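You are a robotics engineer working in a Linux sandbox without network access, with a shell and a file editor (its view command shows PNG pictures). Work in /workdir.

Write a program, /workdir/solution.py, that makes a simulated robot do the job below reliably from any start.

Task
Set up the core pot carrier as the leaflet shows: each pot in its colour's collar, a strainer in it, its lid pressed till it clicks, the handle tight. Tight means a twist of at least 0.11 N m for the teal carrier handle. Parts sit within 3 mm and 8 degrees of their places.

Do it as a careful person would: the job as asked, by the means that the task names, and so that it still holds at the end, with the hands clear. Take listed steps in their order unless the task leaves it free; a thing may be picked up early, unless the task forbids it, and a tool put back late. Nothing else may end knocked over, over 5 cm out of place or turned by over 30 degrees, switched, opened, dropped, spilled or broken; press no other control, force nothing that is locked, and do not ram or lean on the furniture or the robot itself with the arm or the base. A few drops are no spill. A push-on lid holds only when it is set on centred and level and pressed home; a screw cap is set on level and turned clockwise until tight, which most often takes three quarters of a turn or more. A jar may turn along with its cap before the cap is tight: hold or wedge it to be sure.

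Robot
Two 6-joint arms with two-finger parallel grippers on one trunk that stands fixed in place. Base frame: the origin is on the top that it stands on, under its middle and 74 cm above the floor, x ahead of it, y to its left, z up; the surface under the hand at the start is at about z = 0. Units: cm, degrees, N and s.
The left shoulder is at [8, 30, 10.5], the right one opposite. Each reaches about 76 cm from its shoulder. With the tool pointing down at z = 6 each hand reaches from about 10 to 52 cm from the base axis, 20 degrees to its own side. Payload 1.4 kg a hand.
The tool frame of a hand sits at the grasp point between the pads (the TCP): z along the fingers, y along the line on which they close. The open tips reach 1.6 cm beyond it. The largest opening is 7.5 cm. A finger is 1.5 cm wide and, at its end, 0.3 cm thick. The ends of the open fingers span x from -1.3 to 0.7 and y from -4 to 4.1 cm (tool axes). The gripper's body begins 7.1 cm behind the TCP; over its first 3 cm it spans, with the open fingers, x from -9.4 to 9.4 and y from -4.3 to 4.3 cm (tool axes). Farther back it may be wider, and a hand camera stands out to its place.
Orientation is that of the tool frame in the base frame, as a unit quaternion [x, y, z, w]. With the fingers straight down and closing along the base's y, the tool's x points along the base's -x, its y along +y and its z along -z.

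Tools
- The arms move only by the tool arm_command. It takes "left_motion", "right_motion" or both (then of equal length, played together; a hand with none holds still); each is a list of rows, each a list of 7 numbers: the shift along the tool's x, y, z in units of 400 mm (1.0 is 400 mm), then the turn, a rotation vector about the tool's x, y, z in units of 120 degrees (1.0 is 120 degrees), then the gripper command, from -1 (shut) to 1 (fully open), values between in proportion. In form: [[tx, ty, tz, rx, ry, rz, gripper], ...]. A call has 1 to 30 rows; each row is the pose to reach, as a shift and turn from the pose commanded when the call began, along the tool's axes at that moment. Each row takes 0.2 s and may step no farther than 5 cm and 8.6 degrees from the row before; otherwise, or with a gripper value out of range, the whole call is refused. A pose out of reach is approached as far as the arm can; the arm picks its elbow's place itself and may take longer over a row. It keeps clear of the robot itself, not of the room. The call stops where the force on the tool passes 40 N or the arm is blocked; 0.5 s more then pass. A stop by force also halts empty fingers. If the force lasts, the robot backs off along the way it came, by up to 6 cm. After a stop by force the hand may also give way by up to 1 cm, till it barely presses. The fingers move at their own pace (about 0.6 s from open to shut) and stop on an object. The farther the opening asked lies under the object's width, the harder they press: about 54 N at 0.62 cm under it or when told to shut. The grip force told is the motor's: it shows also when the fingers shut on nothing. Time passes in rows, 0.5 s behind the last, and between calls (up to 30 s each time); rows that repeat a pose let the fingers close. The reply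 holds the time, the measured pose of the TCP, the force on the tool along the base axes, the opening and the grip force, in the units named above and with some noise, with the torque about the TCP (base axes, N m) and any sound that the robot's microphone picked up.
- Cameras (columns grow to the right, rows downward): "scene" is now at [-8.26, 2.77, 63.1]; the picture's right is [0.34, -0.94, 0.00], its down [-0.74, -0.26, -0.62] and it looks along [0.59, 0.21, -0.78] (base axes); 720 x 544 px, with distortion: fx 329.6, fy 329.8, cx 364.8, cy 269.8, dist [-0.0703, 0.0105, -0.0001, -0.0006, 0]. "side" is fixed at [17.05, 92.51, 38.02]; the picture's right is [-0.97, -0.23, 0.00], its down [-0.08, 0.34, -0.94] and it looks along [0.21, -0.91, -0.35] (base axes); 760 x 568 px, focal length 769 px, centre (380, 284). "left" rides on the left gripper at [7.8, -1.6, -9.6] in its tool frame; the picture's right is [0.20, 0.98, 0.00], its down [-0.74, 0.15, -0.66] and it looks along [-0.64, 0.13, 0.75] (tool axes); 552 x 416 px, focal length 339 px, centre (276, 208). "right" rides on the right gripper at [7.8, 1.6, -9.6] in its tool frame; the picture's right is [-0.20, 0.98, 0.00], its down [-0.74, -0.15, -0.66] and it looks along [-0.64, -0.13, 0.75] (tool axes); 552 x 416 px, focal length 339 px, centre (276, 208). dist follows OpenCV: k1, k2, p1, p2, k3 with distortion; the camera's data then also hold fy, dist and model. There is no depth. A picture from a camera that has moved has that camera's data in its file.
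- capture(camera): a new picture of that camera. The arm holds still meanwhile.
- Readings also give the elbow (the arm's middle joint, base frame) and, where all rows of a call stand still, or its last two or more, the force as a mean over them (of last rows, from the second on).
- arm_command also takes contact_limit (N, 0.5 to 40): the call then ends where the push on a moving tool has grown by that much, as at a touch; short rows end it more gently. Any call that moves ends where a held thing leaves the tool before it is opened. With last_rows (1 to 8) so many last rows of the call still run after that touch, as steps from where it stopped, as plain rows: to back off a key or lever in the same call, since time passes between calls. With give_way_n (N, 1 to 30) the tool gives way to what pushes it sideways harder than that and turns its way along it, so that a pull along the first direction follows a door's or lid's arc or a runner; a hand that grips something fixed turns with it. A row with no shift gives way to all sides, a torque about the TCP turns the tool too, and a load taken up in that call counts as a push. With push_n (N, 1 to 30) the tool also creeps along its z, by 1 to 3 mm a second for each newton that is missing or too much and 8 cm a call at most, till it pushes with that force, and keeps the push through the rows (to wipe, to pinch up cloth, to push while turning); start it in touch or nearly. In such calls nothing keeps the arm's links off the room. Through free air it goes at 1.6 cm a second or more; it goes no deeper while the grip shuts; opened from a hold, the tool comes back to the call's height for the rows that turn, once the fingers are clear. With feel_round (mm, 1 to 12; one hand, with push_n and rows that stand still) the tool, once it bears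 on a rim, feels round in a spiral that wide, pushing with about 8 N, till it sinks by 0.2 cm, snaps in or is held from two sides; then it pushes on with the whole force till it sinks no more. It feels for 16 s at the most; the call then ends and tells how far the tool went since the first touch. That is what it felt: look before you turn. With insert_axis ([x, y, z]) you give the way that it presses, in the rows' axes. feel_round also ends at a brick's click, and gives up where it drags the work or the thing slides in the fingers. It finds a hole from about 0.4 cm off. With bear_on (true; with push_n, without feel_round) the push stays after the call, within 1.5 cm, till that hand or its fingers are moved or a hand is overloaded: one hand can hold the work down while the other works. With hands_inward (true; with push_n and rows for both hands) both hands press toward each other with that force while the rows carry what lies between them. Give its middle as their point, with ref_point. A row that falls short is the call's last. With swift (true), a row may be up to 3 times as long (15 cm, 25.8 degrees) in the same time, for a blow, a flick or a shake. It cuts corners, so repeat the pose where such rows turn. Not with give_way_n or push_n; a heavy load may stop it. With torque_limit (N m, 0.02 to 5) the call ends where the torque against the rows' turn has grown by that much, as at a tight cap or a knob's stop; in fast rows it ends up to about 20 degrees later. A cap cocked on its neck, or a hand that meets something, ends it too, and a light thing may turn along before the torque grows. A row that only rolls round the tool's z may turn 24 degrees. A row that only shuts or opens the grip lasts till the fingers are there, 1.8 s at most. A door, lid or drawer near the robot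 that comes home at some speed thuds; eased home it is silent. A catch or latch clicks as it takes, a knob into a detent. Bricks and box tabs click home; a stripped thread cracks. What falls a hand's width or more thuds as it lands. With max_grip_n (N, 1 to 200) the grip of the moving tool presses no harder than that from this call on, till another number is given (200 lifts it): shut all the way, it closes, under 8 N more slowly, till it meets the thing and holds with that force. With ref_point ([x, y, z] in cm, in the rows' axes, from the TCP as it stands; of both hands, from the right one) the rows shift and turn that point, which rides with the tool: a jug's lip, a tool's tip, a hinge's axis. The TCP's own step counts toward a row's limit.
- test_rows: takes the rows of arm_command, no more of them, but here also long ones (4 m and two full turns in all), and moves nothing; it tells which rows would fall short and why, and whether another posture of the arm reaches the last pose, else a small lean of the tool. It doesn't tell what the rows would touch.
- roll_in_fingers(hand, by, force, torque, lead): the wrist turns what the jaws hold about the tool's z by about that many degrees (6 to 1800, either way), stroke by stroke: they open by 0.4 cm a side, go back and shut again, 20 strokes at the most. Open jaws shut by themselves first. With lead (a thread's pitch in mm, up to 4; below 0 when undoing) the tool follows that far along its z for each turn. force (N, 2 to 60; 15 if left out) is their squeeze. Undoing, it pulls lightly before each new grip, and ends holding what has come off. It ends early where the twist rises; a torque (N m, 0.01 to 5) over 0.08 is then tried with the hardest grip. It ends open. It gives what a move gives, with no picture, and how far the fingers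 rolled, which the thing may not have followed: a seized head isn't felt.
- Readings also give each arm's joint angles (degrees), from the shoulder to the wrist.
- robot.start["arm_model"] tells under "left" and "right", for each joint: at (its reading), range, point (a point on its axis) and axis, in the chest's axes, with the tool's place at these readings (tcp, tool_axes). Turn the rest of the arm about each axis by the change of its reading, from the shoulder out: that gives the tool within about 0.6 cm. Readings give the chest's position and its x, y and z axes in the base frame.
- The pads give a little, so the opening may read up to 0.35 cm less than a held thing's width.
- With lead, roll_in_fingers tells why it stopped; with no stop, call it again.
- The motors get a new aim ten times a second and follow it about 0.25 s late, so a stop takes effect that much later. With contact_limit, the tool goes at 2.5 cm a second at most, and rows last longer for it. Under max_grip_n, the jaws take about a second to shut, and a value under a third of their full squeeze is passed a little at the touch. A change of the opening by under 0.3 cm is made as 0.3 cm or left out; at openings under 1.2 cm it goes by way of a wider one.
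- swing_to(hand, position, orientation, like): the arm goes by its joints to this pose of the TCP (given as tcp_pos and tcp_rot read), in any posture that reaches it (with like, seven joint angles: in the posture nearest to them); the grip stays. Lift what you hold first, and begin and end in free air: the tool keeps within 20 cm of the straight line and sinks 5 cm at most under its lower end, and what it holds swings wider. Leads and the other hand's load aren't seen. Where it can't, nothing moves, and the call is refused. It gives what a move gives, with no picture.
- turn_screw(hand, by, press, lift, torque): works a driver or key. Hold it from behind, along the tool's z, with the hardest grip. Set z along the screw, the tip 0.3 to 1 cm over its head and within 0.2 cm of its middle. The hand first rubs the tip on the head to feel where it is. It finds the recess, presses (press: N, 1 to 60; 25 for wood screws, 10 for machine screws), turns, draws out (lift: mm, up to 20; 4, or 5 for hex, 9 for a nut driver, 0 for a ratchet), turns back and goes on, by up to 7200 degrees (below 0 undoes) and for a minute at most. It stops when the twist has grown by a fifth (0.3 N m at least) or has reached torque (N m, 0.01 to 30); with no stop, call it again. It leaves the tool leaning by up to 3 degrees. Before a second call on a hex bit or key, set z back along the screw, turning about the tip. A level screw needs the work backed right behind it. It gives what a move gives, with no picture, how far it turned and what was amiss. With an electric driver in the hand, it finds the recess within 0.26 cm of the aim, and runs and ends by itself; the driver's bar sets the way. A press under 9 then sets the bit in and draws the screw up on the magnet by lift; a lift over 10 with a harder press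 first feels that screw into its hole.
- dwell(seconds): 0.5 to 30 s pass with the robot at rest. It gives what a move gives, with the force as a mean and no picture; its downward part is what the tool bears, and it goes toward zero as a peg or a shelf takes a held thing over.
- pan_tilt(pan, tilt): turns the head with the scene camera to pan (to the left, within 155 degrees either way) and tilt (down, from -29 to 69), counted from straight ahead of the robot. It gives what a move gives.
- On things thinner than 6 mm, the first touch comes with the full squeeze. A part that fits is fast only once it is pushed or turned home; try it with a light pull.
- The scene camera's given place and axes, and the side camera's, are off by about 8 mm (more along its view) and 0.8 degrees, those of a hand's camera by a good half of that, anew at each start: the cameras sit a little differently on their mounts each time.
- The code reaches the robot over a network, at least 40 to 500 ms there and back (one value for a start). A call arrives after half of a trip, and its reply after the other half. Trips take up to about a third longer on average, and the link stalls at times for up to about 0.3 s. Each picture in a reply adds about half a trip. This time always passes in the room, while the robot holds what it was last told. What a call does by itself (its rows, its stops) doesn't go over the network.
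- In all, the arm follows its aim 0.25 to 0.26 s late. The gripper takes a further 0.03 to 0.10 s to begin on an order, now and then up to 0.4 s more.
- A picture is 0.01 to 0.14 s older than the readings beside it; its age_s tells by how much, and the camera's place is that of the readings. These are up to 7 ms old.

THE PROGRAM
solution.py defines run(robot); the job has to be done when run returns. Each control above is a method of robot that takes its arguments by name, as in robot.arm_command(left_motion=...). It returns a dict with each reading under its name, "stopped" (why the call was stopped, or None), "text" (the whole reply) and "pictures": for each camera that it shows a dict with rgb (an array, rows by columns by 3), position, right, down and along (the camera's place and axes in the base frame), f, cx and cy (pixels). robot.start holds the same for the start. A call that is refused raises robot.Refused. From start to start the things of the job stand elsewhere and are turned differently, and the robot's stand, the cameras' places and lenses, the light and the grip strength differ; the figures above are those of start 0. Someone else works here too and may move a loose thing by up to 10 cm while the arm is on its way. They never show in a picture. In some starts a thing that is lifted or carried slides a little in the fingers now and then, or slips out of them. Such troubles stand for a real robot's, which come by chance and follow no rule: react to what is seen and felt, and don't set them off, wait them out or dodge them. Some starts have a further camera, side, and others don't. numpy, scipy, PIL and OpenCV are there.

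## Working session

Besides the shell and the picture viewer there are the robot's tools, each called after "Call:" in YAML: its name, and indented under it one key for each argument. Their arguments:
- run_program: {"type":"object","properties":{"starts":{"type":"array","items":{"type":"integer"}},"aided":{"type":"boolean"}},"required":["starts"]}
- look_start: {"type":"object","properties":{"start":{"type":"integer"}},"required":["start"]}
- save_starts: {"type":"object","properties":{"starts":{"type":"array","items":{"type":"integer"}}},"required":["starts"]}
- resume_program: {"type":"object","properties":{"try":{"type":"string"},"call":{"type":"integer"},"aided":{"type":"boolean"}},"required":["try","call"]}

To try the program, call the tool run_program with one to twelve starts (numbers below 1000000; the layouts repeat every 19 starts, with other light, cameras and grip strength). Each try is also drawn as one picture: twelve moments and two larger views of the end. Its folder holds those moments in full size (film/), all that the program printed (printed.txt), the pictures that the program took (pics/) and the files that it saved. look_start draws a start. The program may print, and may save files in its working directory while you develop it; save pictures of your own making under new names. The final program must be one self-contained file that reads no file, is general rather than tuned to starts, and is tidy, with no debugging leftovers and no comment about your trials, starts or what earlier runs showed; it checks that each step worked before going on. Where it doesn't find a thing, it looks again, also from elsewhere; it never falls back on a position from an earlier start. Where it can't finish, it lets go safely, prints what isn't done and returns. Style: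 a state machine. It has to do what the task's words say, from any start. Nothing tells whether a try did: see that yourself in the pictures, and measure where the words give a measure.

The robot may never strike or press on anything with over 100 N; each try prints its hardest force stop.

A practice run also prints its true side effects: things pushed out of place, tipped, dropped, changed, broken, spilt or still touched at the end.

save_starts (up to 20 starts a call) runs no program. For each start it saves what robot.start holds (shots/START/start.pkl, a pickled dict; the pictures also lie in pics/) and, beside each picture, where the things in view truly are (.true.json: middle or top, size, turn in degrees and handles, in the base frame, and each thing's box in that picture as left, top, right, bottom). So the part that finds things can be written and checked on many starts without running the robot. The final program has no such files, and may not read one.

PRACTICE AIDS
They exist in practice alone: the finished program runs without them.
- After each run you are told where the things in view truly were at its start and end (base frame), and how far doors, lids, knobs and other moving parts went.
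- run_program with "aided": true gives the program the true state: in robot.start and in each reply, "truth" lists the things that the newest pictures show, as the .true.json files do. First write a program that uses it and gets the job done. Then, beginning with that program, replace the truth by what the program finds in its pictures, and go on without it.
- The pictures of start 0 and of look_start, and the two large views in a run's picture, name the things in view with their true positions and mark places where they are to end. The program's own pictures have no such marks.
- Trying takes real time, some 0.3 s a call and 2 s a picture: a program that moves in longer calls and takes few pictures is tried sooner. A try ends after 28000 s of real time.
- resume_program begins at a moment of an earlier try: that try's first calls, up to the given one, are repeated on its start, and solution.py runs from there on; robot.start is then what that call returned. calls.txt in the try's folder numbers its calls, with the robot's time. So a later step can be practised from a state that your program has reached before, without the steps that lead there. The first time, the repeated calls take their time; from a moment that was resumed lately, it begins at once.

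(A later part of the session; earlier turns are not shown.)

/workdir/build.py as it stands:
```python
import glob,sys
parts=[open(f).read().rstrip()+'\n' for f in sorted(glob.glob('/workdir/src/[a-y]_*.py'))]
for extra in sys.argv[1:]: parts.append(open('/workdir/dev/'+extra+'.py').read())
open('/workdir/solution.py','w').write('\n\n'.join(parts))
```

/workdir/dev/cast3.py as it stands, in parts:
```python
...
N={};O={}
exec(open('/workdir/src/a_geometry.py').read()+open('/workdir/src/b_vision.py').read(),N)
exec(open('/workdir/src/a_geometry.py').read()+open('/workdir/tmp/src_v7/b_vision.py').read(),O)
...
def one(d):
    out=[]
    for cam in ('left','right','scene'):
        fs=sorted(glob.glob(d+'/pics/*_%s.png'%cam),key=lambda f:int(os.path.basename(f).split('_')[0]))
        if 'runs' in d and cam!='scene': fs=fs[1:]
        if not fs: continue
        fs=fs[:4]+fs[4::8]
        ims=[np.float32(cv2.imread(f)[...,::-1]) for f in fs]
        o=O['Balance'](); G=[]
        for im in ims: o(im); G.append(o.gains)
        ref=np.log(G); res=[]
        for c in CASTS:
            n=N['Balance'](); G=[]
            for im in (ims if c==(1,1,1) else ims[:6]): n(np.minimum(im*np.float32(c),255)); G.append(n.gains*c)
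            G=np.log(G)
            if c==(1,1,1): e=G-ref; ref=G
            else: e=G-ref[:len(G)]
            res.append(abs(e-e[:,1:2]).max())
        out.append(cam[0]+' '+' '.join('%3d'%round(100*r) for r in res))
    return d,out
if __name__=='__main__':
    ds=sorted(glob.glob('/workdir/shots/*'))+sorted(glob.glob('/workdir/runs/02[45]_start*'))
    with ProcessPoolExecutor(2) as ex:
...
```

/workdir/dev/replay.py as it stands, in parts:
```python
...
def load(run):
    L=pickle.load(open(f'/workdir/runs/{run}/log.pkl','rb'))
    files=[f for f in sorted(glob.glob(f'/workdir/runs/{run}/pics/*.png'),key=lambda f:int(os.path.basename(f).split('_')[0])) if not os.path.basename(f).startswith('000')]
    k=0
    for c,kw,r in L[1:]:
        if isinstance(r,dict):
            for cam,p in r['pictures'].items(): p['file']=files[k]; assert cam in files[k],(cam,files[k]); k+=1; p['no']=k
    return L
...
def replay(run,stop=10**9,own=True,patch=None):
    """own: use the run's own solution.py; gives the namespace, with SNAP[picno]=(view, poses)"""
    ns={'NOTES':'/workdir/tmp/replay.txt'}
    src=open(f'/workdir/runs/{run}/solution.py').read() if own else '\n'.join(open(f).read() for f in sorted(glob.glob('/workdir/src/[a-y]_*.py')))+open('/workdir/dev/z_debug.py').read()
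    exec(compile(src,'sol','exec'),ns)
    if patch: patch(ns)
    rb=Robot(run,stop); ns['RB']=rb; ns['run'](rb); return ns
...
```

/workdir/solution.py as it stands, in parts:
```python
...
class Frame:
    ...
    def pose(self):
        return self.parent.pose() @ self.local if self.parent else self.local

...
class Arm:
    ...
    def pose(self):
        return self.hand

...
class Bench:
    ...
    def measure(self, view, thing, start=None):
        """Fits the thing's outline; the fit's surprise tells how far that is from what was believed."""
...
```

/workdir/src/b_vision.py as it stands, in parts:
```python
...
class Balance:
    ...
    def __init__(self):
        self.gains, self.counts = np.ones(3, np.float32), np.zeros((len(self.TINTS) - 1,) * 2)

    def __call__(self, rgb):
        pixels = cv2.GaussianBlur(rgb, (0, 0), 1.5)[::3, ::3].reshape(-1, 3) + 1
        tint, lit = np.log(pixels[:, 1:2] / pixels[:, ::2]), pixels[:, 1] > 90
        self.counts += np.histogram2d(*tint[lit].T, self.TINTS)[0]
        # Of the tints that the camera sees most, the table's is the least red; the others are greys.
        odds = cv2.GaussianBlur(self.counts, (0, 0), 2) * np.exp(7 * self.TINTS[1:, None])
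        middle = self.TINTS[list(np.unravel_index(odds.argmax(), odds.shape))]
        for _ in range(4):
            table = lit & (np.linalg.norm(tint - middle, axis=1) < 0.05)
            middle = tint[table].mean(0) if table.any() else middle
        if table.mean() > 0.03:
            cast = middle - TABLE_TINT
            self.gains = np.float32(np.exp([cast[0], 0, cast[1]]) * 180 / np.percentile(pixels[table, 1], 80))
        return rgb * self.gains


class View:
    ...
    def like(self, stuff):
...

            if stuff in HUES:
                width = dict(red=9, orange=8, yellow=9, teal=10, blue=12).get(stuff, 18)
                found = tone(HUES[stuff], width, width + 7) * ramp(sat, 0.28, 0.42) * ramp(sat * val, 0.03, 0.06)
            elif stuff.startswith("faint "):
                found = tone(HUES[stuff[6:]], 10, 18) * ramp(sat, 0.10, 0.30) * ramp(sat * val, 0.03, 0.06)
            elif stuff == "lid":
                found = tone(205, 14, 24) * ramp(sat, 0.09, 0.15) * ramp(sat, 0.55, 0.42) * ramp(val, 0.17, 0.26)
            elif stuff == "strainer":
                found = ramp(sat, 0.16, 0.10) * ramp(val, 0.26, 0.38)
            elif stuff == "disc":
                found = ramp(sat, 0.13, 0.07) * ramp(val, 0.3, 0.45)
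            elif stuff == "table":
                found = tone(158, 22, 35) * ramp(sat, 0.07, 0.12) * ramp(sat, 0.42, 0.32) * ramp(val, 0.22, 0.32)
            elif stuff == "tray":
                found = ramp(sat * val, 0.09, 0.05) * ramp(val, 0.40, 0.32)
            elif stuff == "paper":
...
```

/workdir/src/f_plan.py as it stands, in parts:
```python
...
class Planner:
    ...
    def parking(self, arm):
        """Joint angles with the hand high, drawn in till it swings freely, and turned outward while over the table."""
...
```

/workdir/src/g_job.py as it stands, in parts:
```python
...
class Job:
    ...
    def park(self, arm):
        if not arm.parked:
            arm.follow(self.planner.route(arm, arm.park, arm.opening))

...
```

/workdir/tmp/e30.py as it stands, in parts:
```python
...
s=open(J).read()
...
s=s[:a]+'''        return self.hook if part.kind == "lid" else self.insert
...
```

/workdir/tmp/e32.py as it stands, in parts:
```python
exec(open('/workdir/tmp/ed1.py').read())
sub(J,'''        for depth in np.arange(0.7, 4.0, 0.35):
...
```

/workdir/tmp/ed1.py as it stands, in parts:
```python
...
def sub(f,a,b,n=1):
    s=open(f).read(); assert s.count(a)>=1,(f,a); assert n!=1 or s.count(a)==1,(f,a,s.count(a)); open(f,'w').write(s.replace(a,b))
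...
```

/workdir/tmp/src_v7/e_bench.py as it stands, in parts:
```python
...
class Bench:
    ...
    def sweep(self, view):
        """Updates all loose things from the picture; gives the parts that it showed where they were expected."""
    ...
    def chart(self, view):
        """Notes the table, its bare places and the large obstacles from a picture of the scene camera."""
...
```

```bash
cd /workdir && cp -r src tmp/src_v8 && cp solution.py tmp/solution_027.py && python - <<'EOF'
exec(open('/workdir/tmp/ed1.py').read())
sub(V,"""        self.gains, self.counts = np.ones(3, np.float32), np.zeros((len(self.TINTS) - 1,) * 2)
""","""        self.gains, self.counts, self.bright = np.ones(3, np.float32), np.zeros((len(self.TINTS) - 1,) * 2), 0.0
""")
sub(V,"""        tint, lit = np.log(pixels[:, 1:2] / pixels[:, ::2]), pixels[:, 1] > 90
""","""        self.bright = max(self.bright, np.percentile(pixels[:, 1], 80))
        tint, lit = np.log(pixels[:, 1:2] / pixels[:, ::2]), pixels[:, 1] > self.bright / 2
""")
EOF
sed -i "s/^CASTS=.*/CASTS=[(1,1,1),(1.18,1,1),(1,1,.85),(.5,.5,.5),(.3,.3,.3),(1.25,1.25,1.25)]/; s/src_v7/src_v8/; s/02\[45\]_start/02[67]_start/; s/res.append(abs(e-e\[:,1:2\]).max())/res.append(abs(e).max())/; s/ds=sorted(glob.glob('\/workdir\/shots\/\*'))+/ds=/" dev/cast3.py && python dev/cast3.py
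cat > dev/t44.py <<'EOF'
# how the fits fare on spoilt copies of the pictures
from replay import *
import sys,collections,types
run=sys.argv[1]; rng=np.random.default_rng(0)
def q(x): return np.uint8(np.clip(np.round(x),0,255))
T=dict(same=lambda i:i,dark=lambda i:q(i*.35+rng.normal(0,2,i.shape)),b125=lambda i:q(i*1.25),b145=lambda i:q(i*1.45),blur=lambda i:cv2.GaussianBlur(i,(0,0),1.6),noise=lambda i:q(i+rng.normal(0,8,i.shape)))
S=collections.defaultdict(list); bal={}
def patch(ns):
    oldv,oldc=ns['Bench'].view,ns['Bench'].confirm
    def view(self,picture,camera,fingers=False):
        v=oldv(self,picture,camera,fingers); v.alts={}
        if ns['RB'].k<30 or ns['RB'].k%4==0:
            for n,t in T.items():
                cam=types.SimpleNamespace(pose=camera.pose,balance=bal.setdefault((n,camera.name),NEW['Balance']()))
                a=NEW['View'](dict(picture,rgb=t(np.asarray(picture['rgb']))),cam); a.camera,a.clear=camera,v.clear; v.alts[n]=a
        return v
    def confirm(self,view,thing,start=None,least=.5):
        fits={}
        for n,a in view.alts.items(): a.pose=view.pose; fits[n]=self.measure(a,thing,start)
        ok=oldc(self,view,thing,start,least)
        if ok and view.camera is not self.scene:
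            for n,f in fits.items(): S[thing.kind,n].append((f.support,f.support<least,np.linalg.norm(f.pose.p-fits['same'].pose.p)))
        return ok
    ns['Bench'].view,ns['Bench'].confirm=view,confirm
NEW={}; exec(open('/workdir/src/a_geometry.py').read()+open('/workdir/src/b_vision.py').read(),NEW)
replay(run,patch=patch)
for kind in ('disc','pot','strainer','lid','handle'):
    print('%-8s n%3d'%(kind,len(S[kind,'same'])),' | '.join('%s %.2f f%2.0f%% d%.2f'%(n,*(np.array(S[kind,n],float).mean(0)*(1,100,1))) for n in T),file=sys.stderr)
EOF
cd dev; time (for r in 121 120; do echo 026_start$r; done | xargs -P2 -n1 python t44.py 2>&1 >/dev/null | cut -c1-190)
```

```text
start112 l   0   0   0   1   2   1 | r   0   0   0   1   2   4 | s   0   0   0   1   2   0
start119 l   0   0   0   1   2   1 | r   0   0   0   1   2   0 | s   0   0   0   1   2   0
start120 l   0   0   0   1   2   0 | r   0   0   0   1   2   0 | s   0   0   0   1   2   0
start121 l   0   0   0   1   2   0 | r   0   0   0   1   2   0 | s   0   0   0   1   2   0
start122 l   0   0   0   1   2   0 | r   0   0   0   1   2   0 | s   0   0   0   1   2   0
start123 l   0   0   0   1   2   0 | r   0   0   0   1   2   0 | s   0   0   0   1   1   0
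start124 l   0   0   0   1   2   0 | r   0   0   0   1   2   0 | s   0   0   0   1   1   1
start125 l   0   0   0   1   2   0 | r   0   0   0   1   2   0 | s   0   0   0   1   2   0
start126 l   0   0   0   1   2   0 | r   0   0   0   1   2   0 | s   0   0   0   1   2   0
start127 l   0   0   0   1   2   0 | r   0   0   0   1   2   0 | s   0   0   0   1   2   0
start131 l   0   0   0   1   2   0 | r   0   0   0   1   2   3 | s   0   0   0   1   2   0
start135 l   0   0   0   1   2   1 | r   0   0   0   1   2   0 | s   0   0   0   1   1   0
start147 l   0   0   0   1   2   3 | r   0   0   0   1   2   0 | s   0   0   0   1   1   0
start148 l  18   0   0   1   3   0 | r   0   0   0   1   2   0 | s   0   0   0   1   2   0
start149 l   0   0   0   1   2   1 | r   0   0   0   1   2   1 | s   0   0   0   1   2   0
start150 l   0   0   0   1   2   2 | r   0   0   0   1   2   0 | s   0   0   0   1   1   5
start151 l   0   0   0   1   2   0 | r   0   0   0   1   2   0 | s   0   0   0   1   2   0
start152 l   0   1   0   1   2   0 | r   0   0   0   1   2   0 | s   0   0   0   1   1   0
start153 l   0   0   0   1   2   0 | r   0   0   0   1   2   0 | s   0   0   0   1   2   0
start154 l   0   0   0   1   2   0 | r   0   0   0   1   1   6 | s   0   0   0   1   1   0
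start155 l   0   0   0   1   2   0 | r   1   0   0   1   2   0 | s   0   0   0   1   2   0
start156 l   0   0   0   1   2   0 | r   0   0   0   1   2   0 | s   0   0   0   1   2   0
start160 l   0   0   0   1   2  25 | r   0   0   0   1   2   0 | s   0   0   0   1   1   5
start165 l   0   0   0   1   2   0 | r   0   0   0   1   2   0 | s   0   0   0   1   2   0
disc     n 46 same 0.92 f 0% d0.00 | dark 0.92 f 0% d0.00 | b125 0.92 f 0% d0.00 | b145 0.91 f 0% d0.00 | blur 0.79 f 0% d0.01 | noise 0.92 f 0% d0.00
pot      n 40 same 0.79 f 0% d0.00 | dark 0.79 f 0% d0.10 | b125 0.79 f 0% d0.02 | b145 0.79 f 0% d0.04 | blur 0.62 f20% d0.29 | noise 0.79 f 2% d0.08
strainer n 26 same 0.86 f 0% d0.00 | dark 0.86 f 0% d0.03 | b125 0.85 f 0% d0.03 | b145 0.84 f 0% d0.06 | blur 0.73 f 0% d0.33 | noise 0.86 f 0% d0.02
lid      n 62 same 0.95 f 0% d0.00 | dark 0.94 f 0% d0.01 | b125 0.94 f 0% d0.00 | b145 0.89 f 3% d0.02 | blur 0.86 f 0% d0.06 | noise 0.94 f 0% d0.01
handle   n  6 same 0.95 f 0% d0.00 | dark 0.95 f 0% d0.00 | b125 0.95 f 0% d0.00 | b145 0.95 f 0% d0.00 | blur 0.91 f 0% d0.02 | noise 0.95 f 0% d0.01
disc     n 35 same 0.91 f 0% d0.00 | dark 0.91 f 0% d0.00 | b125 0.91 f 0% d0.00 | b145 0.90 f 0% d0.00 | blur 0.80 f 0% d0.02 | noise 0.91 f 0% d0.00
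pot      n 37 same 0.80 f 0% d0.00 | dark 0.80 f 0% d0.05 | b125 0.80 f 0% d0.01 | b145 0.80 f 0% d0.01 | blur 0.60 f22% d0.18 | noise 0.80 f 0% d0.04
strainer n 36 same 0.87 f 0% d0.00 | dark 0.87 f 0% d0.04 | b125 0.86 f 0% d0.01 | b145 0.85 f 0% d0.06 | blur 0.72 f 8% d0.36 | noise 0.87 f 0% d0.04
lid      n 39 same 0.94 f 0% d0.00 | dark 0.94 f 0% d0.01 | b125 0.94 f 0% d0.00 | b145 0.90 f 3% d0.02 | blur 0.82 f 0% d0.06 | noise 0.95 f 0% d0.02
handle   n  8 same 0.92 f 0% d0.00 | dark 0.92 f 0% d0.01 | b125 0.92 f 0% d0.01 | b145 0.92 f 0% d0.01 | blur 0.85 f 0% d0.03 | noise 0.92 f 0% d0.01
real	1m7.839s
user	2m11.566s
sys	0m1.330s
```

Call:
save_starts:
  starts: [200,201,202,203,204,205,206,207,208,209,210,211,212,213,214,215,216,217,218,219]

```text
shots/200: start.pkl, pics/000_scene.true.json, pics/000_right.true.json, pics/000_left.true.json, pics/000_side.true.json
shots/201: start.pkl, pics/000_scene.true.json, pics/000_right.true.json, pics/000_left.true.json, pics/000_side.true.json
shots/202: start.pkl, pics/000_scene.true.json, pics/000_right.true.json, pics/000_left.true.json, pics/000_side.true.json
shots/203: start.pkl, pics/000_scene.true.json, pics/000_right.true.json, pics/000_left.true.json, pics/000_side.true.json
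shots/204: start.pkl, pics/000_scene.true.json, pics/000_right.true.json, pics/000_left.true.json, pics/000_side.true.json
shots/205: start.pkl, pics/000_scene.true.json, pics/000_right.true.json, pics/000_left.true.json, pics/000_side.true.json
shots/206: start.pkl, pics/000_scene.true.json, pics/000_right.true.json, pics/000_left.true.json, pics/000_side.true.json
shots/207: start.pkl, pics/000_scene.true.json, pics/000_right.true.json, pics/000_left.true.json, pics/000_side.true.json
shots/208: start.pkl, pics/000_scene.true.json, pics/000_right.true.json, pics/000_left.true.json, pics/000_side.true.json
shots/209: start.pkl, pics/000_scene.true.json, pics/000_right.true.json, pics/000_left.true.json, pics/000_side.true.json
shots/210: start.pkl, pics/000_scene.true.json, pics/000_right.true.json, pics/000_left.true.json, pics/000_side.true.json
shots/211: start.pkl, pics/000_scene.true.json, pics/000_right.true.json, pics/000_left.true.json, pics/000_side.true.json
shots/212: start.pkl, pics/000_scene.true.json, pics/000_right.true.json, pics/000_left.true.json, pics/000_side.true.json
shots/213: start.pkl, pics/000_scene.true.json, pics/000_right.true.json, pics/000_left.true.json, pics/000_side.true.json
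shots/214: start.pkl, pics/000_scene.true.json, pics/000_right.true.json, pics/000_left.true.json, pics/000_side.true.json
shots/215: start.pkl, pics/000_scene.true.json, pics/000_right.true.json, pics/000_left.true.json, pics/000_side.true.json
shots/216: start.pkl, pics/000_scene.true.json, pics/000_right.true.json, pics/000_left.true.json, pics/000_side.true.json
shots/217: start.pkl, pics/000_scene.true.json, pics/000_right.true.json, pics/000_left.true.json, pics/000_side.true.json
shots/218: start.pkl, pics/000_scene.true.json, pics/000_right.true.json, pics/000_left.true.json, pics/000_side.true.json
shots/219: start.pkl, pics/000_scene.true.json, pics/000_right.true.json, pics/000_left.true.json, pics/000_side.true.json
```

Call:
save_starts:
  starts: [220,221,222,223,224,225,226,227,228,229,230,231,232,233,234,235,236,237,238,239]

```text
shots/220: start.pkl, pics/000_scene.true.json, pics/000_right.true.json, pics/000_left.true.json, pics/000_side.true.json
shots/221: start.pkl, pics/000_scene.true.json, pics/000_right.true.json, pics/000_left.true.json, pics/000_side.true.json
shots/222: start.pkl, pics/000_scene.true.json, pics/000_right.true.json, pics/000_left.true.json, pics/000_side.true.json
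shots/223: start.pkl, pics/000_scene.true.json, pics/000_right.true.json, pics/000_left.true.json, pics/000_side.true.json
shots/224: start.pkl, pics/000_scene.true.json, pics/000_right.true.json, pics/000_left.true.json, pics/000_side.true.json
shots/225: start.pkl, pics/000_scene.true.json, pics/000_right.true.json, pics/000_left.true.json, pics/000_side.true.json
shots/226: start.pkl, pics/000_scene.true.json, pics/000_right.true.json, pics/000_left.true.json, pics/000_side.true.json
shots/227: start.pkl, pics/000_scene.true.json, pics/000_right.true.json, pics/000_left.true.json, pics/000_side.true.json
shots/228: start.pkl, pics/000_scene.true.json, pics/000_right.true.json, pics/000_left.true.json, pics/000_side.true.json
shots/229: start.pkl, pics/000_scene.true.json, pics/000_right.true.json, pics/000_left.true.json, pics/000_side.true.json
shots/230: start.pkl, pics/000_scene.true.json, pics/000_right.true.json, pics/000_left.true.json, pics/000_side.true.json
shots/231: start.pkl, pics/000_scene.true.json, pics/000_right.true.json, pics/000_left.true.json, pics/000_side.true.json
shots/232: start.pkl, pics/000_scene.true.json, pics/000_right.true.json, pics/000_left.true.json, pics/000_side.true.json
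shots/233: start.pkl, pics/000_scene.true.json, pics/000_right.true.json, pics/000_left.true.json, pics/000_side.true.json
shots/234: start.pkl, pics/000_scene.true.json, pics/000_right.true.json, pics/000_left.true.json, pics/000_side.true.json
shots/235: start.pkl, pics/000_scene.true.json, pics/000_right.true.json, pics/000_left.true.json, pics/000_side.true.json
shots/236: start.pkl, pics/000_scene.true.json, pics/000_right.true.json, pics/000_left.true.json, pics/000_side.true.json
shots/237: start.pkl, pics/000_scene.true.json, pics/000_right.true.json, pics/000_left.true.json, pics/000_side.true.json
shots/238: start.pkl, pics/000_scene.true.json, pics/000_right.true.json, pics/000_left.true.json, pics/000_side.true.json
shots/239: start.pkl, pics/000_scene.true.json, pics/000_right.true.json, pics/000_left.true.json, pics/000_side.true.json
```

Call:
save_starts:
  starts: [240,241,242,243,244,245,246,247,248,249,250,251,252,253,254,255,256,257,258,259]

```text
shots/240: start.pkl, pics/000_scene.true.json, pics/000_right.true.json, pics/000_left.true.json, pics/000_side.true.json
shots/241: start.pkl, pics/000_scene.true.json, pics/000_right.true.json, pics/000_left.true.json, pics/000_side.true.json
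shots/242: start.pkl, pics/000_scene.true.json, pics/000_right.true.json, pics/000_left.true.json, pics/000_side.true.json
shots/243: start.pkl, pics/000_scene.true.json, pics/000_right.true.json, pics/000_left.true.json, pics/000_side.true.json
shots/244: start.pkl, pics/000_scene.true.json, pics/000_right.true.json, pics/000_left.true.json, pics/000_side.true.json
shots/245: start.pkl, pics/000_scene.true.json, pics/000_right.true.json, pics/000_left.true.json, pics/000_side.true.json
shots/246: start.pkl, pics/000_scene.true.json, pics/000_right.true.json, pics/000_left.true.json, pics/000_side.true.json
shots/247: start.pkl, pics/000_scene.true.json, pics/000_right.true.json, pics/000_left.true.json, pics/000_side.true.json
shots/248: start.pkl, pics/000_scene.true.json, pics/000_right.true.json, pics/000_left.true.json, pics/000_side.true.json
shots/249: start.pkl, pics/000_scene.true.json, pics/000_right.true.json, pics/000_left.true.json, pics/000_side.true.json
shots/250: start.pkl, pics/000_scene.true.json, pics/000_right.true.json, pics/000_left.true.json, pics/000_side.true.json
shots/251: start.pkl, pics/000_scene.true.json, pics/000_right.true.json, pics/000_left.true.json, pics/000_side.true.json
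shots/252: start.pkl, pics/000_scene.true.json, pics/000_right.true.json, pics/000_left.true.json, pics/000_side.true.json
shots/253: start.pkl, pics/000_scene.true.json, pics/000_right.true.json, pics/000_left.true.json, pics/000_side.true.json
shots/254: start.pkl, pics/000_scene.true.json, pics/000_right.true.json, pics/000_left.true.json, pics/000_side.true.json
shots/255: start.pkl, pics/000_scene.true.json, pics/000_right.true.json, pics/000_left.true.json, pics/000_side.true.json
shots/256: start.pkl, pics/000_scene.true.json, pics/000_right.true.json, pics/000_left.true.json, pics/000_side.true.json
shots/257: start.pkl, pics/000_scene.true.json, pics/000_right.true.json, pics/000_left.true.json, pics/000_side.true.json
shots/258: start.pkl, pics/000_scene.true.json, pics/000_right.true.json, pics/000_left.true.json, pics/000_side.true.json
shots/259: start.pkl, pics/000_scene.true.json, pics/000_right.true.json, pics/000_left.true.json, pics/000_side.true.json
```

```bash
cd /workdir && cat > dev/cast5.py <<'EOF'
import sys,glob,os,cv2,numpy as np
N={}
exec(open('/workdir/src/a_geometry.py').read()+open('/workdir/src/b_vision.py').read(),N)
def sharp(g):
    m=lambda g:np.percentile(np.hypot(*np.gradient(g)),99.5)
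    return m(cv2.GaussianBlur(g,(0,0),.6))/m(cv2.GaussianBlur(g,(0,0),2))
R={}
for d in sorted(glob.glob('/workdir/shots/*')):
    for cam in ('left','right','scene'):
        im=np.float32(cv2.imread(d+'/pics/000_%s.png'%cam)[...,::-1]); b=N['Balance'](); b(im)
        g=im[...,1]*b.gains[1]; hp=g-cv2.GaussianBlur(g,(0,0),1.5); noise=1.48*np.median(abs(hp[g>100]))
        R.setdefault(cam[0]=='s',[]).append((b.gains[1],b.gains[0]/b.gains[1],b.gains[2]/b.gains[1],noise,sharp(g),(im.max(2)>253).mean(),os.path.basename(d)+cam[0]))
for k,v in R.items():
    for i,n in enumerate(('gain','red','blue','noise','sharp','clip')):
        v.sort(key=lambda r:r[i]); f=lambda v:' '.join('%.2f(%s)'%(r[i],r[-1]) for r in v)
        print('scene' if k else 'hand',n,f(v[:5]),'| med %.2f |'%v[len(v)//2][i],f(v[-5:]))
g=np.float32(cv2.imread('/workdir/shots/7/pics/000_right.png')[...,1]); print([(s,round(float(sharp(cv2.GaussianBlur(g,(0,0),s))),2)) for s in (.01,.6,.8,1,1.3,1.6,2)])
EOF
python dev/cast5.py
```

```text
hand gain 0.75(224l) 0.81(236r) 0.82(255r) 0.82(204r) 0.83(227r) | med 1.07 | 1.31(223l) 1.31(220r) 1.35(235l) 1.36(240r) 1.36(223r)
hand red 0.88(1r) 0.91(9r) 0.94(1l) 0.94(210l) 0.94(221r) | med 1.01 | 1.06(237r) 1.07(207r) 1.08(253l) 1.08(250r) 1.09(200l)
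hand blue 0.94(255l) 0.95(241r) 0.95(248l) 0.96(240l) 0.97(200l) | med 1.02 | 1.09(221l) 1.09(1r) 1.10(221r) 1.10(9r) 1.15(215r)
hand noise 0.65(14l) 0.65(236l) 0.69(227r) 0.74(236r) 0.75(221l) | med 1.56 | 3.29(0l) 3.47(201r) 3.58(202r) 3.65(220r) 3.85(240r)
hand sharp 1.54(227r) 1.58(8r) 1.61(4r) 1.62(236r) 1.62(219r) | med 2.09 | 2.58(250r) 2.59(16r) 2.59(1r) 2.62(243l) 2.74(240r)
hand clip 0.00(227r) 0.00(8r) 0.00(4r) 0.00(219r) 0.00(247r) | med 0.00 | 0.01(209l) 0.01(247l) 0.01(228l) 0.03(253l) 0.06(224l)
scene gain 0.71(221s) 0.83(236s) 0.84(238s) 0.85(217s) 0.86(252s) | med 1.03 | 1.20(256s) 1.21(240s) 1.26(13s) 1.26(220s) 1.33(219s)
scene red 0.90(243s) 0.92(256s) 0.93(1s) 0.94(248s) 0.94(254s) | med 1.01 | 1.08(237s) 1.08(240s) 1.08(253s) 1.09(242s) 1.15(14s)
scene blue 0.92(14s) 0.92(244s) 0.95(250s) 0.96(255s) 0.96(241s) | med 1.02 | 1.08(247s) 1.08(219s) 1.09(243s) 1.11(5s) 1.12(256s)
scene noise 0.64(221s) 0.80(227s) 0.86(231s) 0.86(236s) 0.90(232s) | med 1.73 | 2.72(229s) 2.79(11s) 3.01(258s) 3.09(219s) 3.22(242s)
scene sharp 2.06(228s) 2.07(238s) 2.07(243s) 2.08(206s) 2.08(248s) | med 2.36 | 2.61(251s) 2.62(245s) 2.63(211s) 2.63(257s) 2.69(219s)
scene clip 0.00(243s) 0.00(206s) 0.00(209s) 0.00(201s) 0.00(3s) | med 0.00 | 0.01(227s) 0.01(236s) 0.02(244s) 0.02(217s) 0.16(221s)
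[(0.01, 1.91), (0.6, 1.76), (0.8, 1.68), (1, 1.59), (1.3, 1.48), (1.6, 1.39), (2, 1.3)]
```

```bash
cd /workdir && cat > dev/t45.py <<'EOF'
import sys,glob,os,pickle,json,numpy as np
from concurrent.futures import ProcessPoolExecutor
N={}; exec('\n'.join(open(f).read() for f in sorted(glob.glob('/workdir/src/[a-y]_*.py'))),N)
def one(d):
    class Rb: start=pickle.load(open(d+'/start.pkl','rb'))
    j=N['Job'](Rb); b=j.bench
    v=b.view(Rb.start['pictures']['scene'],b.scene); b.chart(v); b.sweep(v)
    t=json.load(open(d+'/pics/000_scene.true.json')); t=t if isinstance(t,list) else t['things']
    disc=[x for x in t if 'disc' in x['name']]
    e=N['span'](b.disc.pose().p,np.array(disc[0]['middle'])) if b.disc.known and disc else -1
    out='%s L%2d disc %.1f n%2d leaf %s'%(os.path.basename(d),int(os.path.basename(d))%19,e,sum(p.known for p in b.parts),'%3.0f %3.0f %3.0f'%(*b.leaflet.p[:2],N['bearing'](b.leaflet.R[:,0])) if b.leaflet else '--- --- ---')
    for a in b.arms:
        a.park=j.planner.parking(a); out+=' %s%d/%3.0f'%(a.side[0],a.tuck,a.park[0])
    return int(os.path.basename(d))%19,out
if __name__=='__main__':
    with ProcessPoolExecutor(2) as ex: R=sorted(ex.map(one,sorted(glob.glob('/workdir/shots/2??'))))
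    R=[r[1] for r in R]
    for i in range(0,len(R),2): print(' || '.join(R[i:i+2]))
EOF
python dev/t45.py; python build.py z_debug
```

```text
concurrent.futures.process._RemoteTraceback: 
"""
Traceback (most recent call last):
  File "/workdir/dev/t45.py", line 10, in one
    e=N['span'](b.disc.pose().p,np.array(disc[0]['middle'])) if b.disc.known and disc else -1
                                         ~~~~~~~^^^^^^^^^^
KeyError: 'middle'
"""

The above exception was the direct cause of the following exception:

Traceback (most recent call last):
  File "/workdir/dev/t45.py", line 16, in <module>
    with ProcessPoolExecutor(2) as ex: R=sorted(ex.map(one,sorted(glob.glob('/workdir/shots/2??'))))
                                         ~~~~~~^^^^^^^^^^^^^^^^^^^^^^^^^^^^^^^^^^^^^^^^^^^^^^^^^^^^^
KeyError: 'middle'
```

```bash
cd /workdir && head -c 300 shots/200/pics/000_scene.true.json; echo; sed -i "s/np.array(disc\[0\]\['middle'\])/np.array(next(v for k,v in disc[0].items() if isinstance(v,list) and len(v)==3))/" dev/t45.py; python dev/t45.py 2>&1 | tail -32
```

```text
{"time_s": 0.0, "things": [{"name": "carrier disc", "centre": [29.3, -22.0, 1.1], "size": [16.4, 16.4, 2.2], "yaw": -73.0, "tilt": 0, "foot_top_z": [0.0, 2.2], "box": [346, 167, 432, 240]}, {"name": "red core pot", "centre": [27.8, -46.0, 1.9], "size": [3.2, 3.2, 3.0], "yaw": -90.0, "tilt": 0, "foot
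209 L 0 disc 0.4 n14 leaf  51  14  -1 l28/ 71 r28/ -8 || 228 L 0 disc 0.8 n15 leaf  52  12  -2 l28/ 71 r28/-16
247 L 0 disc 1.2 n16 leaf  52  12  -2 l28/ 71 r28/-24 || 210 L 1 disc 0.4 n13 leaf  51 -16   0 l28/ 16 r28/-71
229 L 1 disc 0.9 n14 leaf  53 -16   0 l28/ 24 r28/-71 || 248 L 1 disc 0.7 n13 leaf  52 -16  -1 l28/ 16 r28/-71
211 L 2 disc 0.4 n17 leaf  45   7  45 l20/ 55 r28/-47 || 230 L 2 disc 0.4 n17 leaf  45   8  45 l20/ 55 r28/-24
249 L 2 disc 0.3 n16 leaf  46   9  43 l20/ 63 r28/-24 || 212 L 3 disc 0.4 n13 leaf  52 -27  -2 l28/ 16 r28/-71
231 L 3 disc 0.9 n13 leaf  53 -28  -4 l28/ 16 r28/-71 || 250 L 3 disc 0.7 n12 leaf  55 -27  -1 l28/ 24 r28/-71
213 L 4 disc 0.4 n18 leaf  46 -26   2 l28/  8 r28/-71 || 232 L 4 disc 0.4 n18 leaf  46 -26   1 l28/  8 r28/-71
251 L 4 disc 0.5 n18 leaf  46 -26   3 l28/  8 r28/-71 || 214 L 5 disc 0.2 n13 leaf  54 -12  -2 l28/ 24 r28/-71
233 L 5 disc 1.4 n11 leaf  52 -15  -0 l28/ 16 r28/-71 || 252 L 5 disc 0.6 n13 leaf  55 -12  -0 l28/ 16 r28/-71
215 L 6 disc 0.4 n15 leaf  54  16  -0 l28/ 71 r28/-16 || 234 L 6 disc 0.5 n14 leaf  53  16  -1 l28/ 71 r28/-16
253 L 6 disc 0.8 n15 leaf  53  16  -2 l28/ 71 r28/-16 || 216 L 7 disc 1.0 n13 leaf  53 -18  -3 l28/ 24 r28/-71
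235 L 7 disc 0.2 n13 leaf  53 -19  -2 l28/ 16 r28/-71 || 254 L 7 disc 1.0 n15 leaf  53 -17  -0 l28/ 16 r28/-71
217 L 8 disc 0.5 n18 leaf  48 -18   0 l28/ 16 r28/-71 || 236 L 8 disc 1.0 n18 leaf  46 -19  -1 l28/  8 r28/-71
255 L 8 disc 0.4 n17 leaf  49 -19  -1 l28/  8 r28/-71 || 218 L 9 disc 1.0 n10 leaf  47 -29   1 l28/ 16 r28/-71
237 L 9 disc 1.4 n12 leaf  48 -25   1 l28/ 16 r28/-71 || 256 L 9 disc 1.4 n11 leaf  46 -26   0 l28/ 16 r28/-71
200 L10 disc 0.1 n15 leaf  42 -24  -1 l28/  8 r28/-71 || 219 L10 disc 0.7 n15 leaf  41 -23  -1 l28/  8 r28/-71
238 L10 disc 0.6 n16 leaf  41 -22  -1 l28/ 16 r28/-71 || 257 L10 disc 0.4 n15 leaf  42 -23  -1 l28/ 16 r28/-71
201 L11 disc 0.3 n13 leaf  52 -15  -3 l28/ 16 r28/-71 || 220 L11 disc 0.7 n13 leaf  51 -16  -2 l28/ 16 r28/-71
239 L11 disc 0.8 n13 leaf  51 -13  -2 l28/ 24 r28/-71 || 258 L11 disc 1.6 n14 leaf  51 -14  -1 l28/ 16 r28/-71
202 L12 disc 1.1 n13 leaf  53 -26   1 l28/ 24 r28/-71 || 221 L12 disc 0.5 n11 leaf  53 -26  -2 l28/ 24 r28/-71
240 L12 disc 0.5 n12 leaf  52 -27  -0 l28/ 16 r28/-71 || 259 L12 disc 1.8 n11 leaf  51 -28  -2 l28/ 16 r28/-71
203 L13 disc 0.6 n16 leaf  53   1  42 l28/ 24 r28/-24 || 222 L13 disc 0.8 n16 leaf  50  -0  43 l28/  8 r28/-24
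241 L13 disc 1.1 n17 leaf  53   0  42 l28/ 24 r28/-24 || 204 L14 disc 0.7 n13 leaf  52 -17   1 l28/ 24 r28/-71
223 L14 disc 0.6 n14 leaf  51 -17   0 l28/ 24 r28/-71 || 242 L14 disc 1.4 n13 leaf  50 -17   1 l28/ 24 r28/-71
205 L15 disc 0.9 n16 leaf  53  14   0 l28/ 71 r28/-16 || 224 L15 disc 0.8 n14 leaf  54  12  -0 l28/ 71 r28/-16
243 L15 disc 1.0 n15 leaf  50  13   1 l28/ 71 r28/-16 || 206 L16 disc 1.5 n12 leaf  47 -22  -0 l28/ 16 r28/-71
225 L16 disc 0.7 n14 leaf  48 -23  -1 l28/ 24 r28/-71 || 244 L16 disc 0.8 n11 leaf  49 -23  -0 l28/ 24 r28/-71
207 L17 disc 1.2 n17 leaf  44  10  49 l20/ 47 r28/-24 || 226 L17 disc 0.4 n16 leaf  44   8  50 l20/ 63 r28/-24
245 L17 disc 0.8 n17 leaf  45   7  47 l20/ 63 r28/-24 || 208 L18 disc 0.9 n18 leaf  52 -21   0 l28/ 16 r28/-71
227 L18 disc 0.1 n18 leaf  54 -24  -1 l28/ 16 r28/-71 || 246 L18 disc 0.8 n18 leaf  54 -25   1 l28/  8 r28/-71
```

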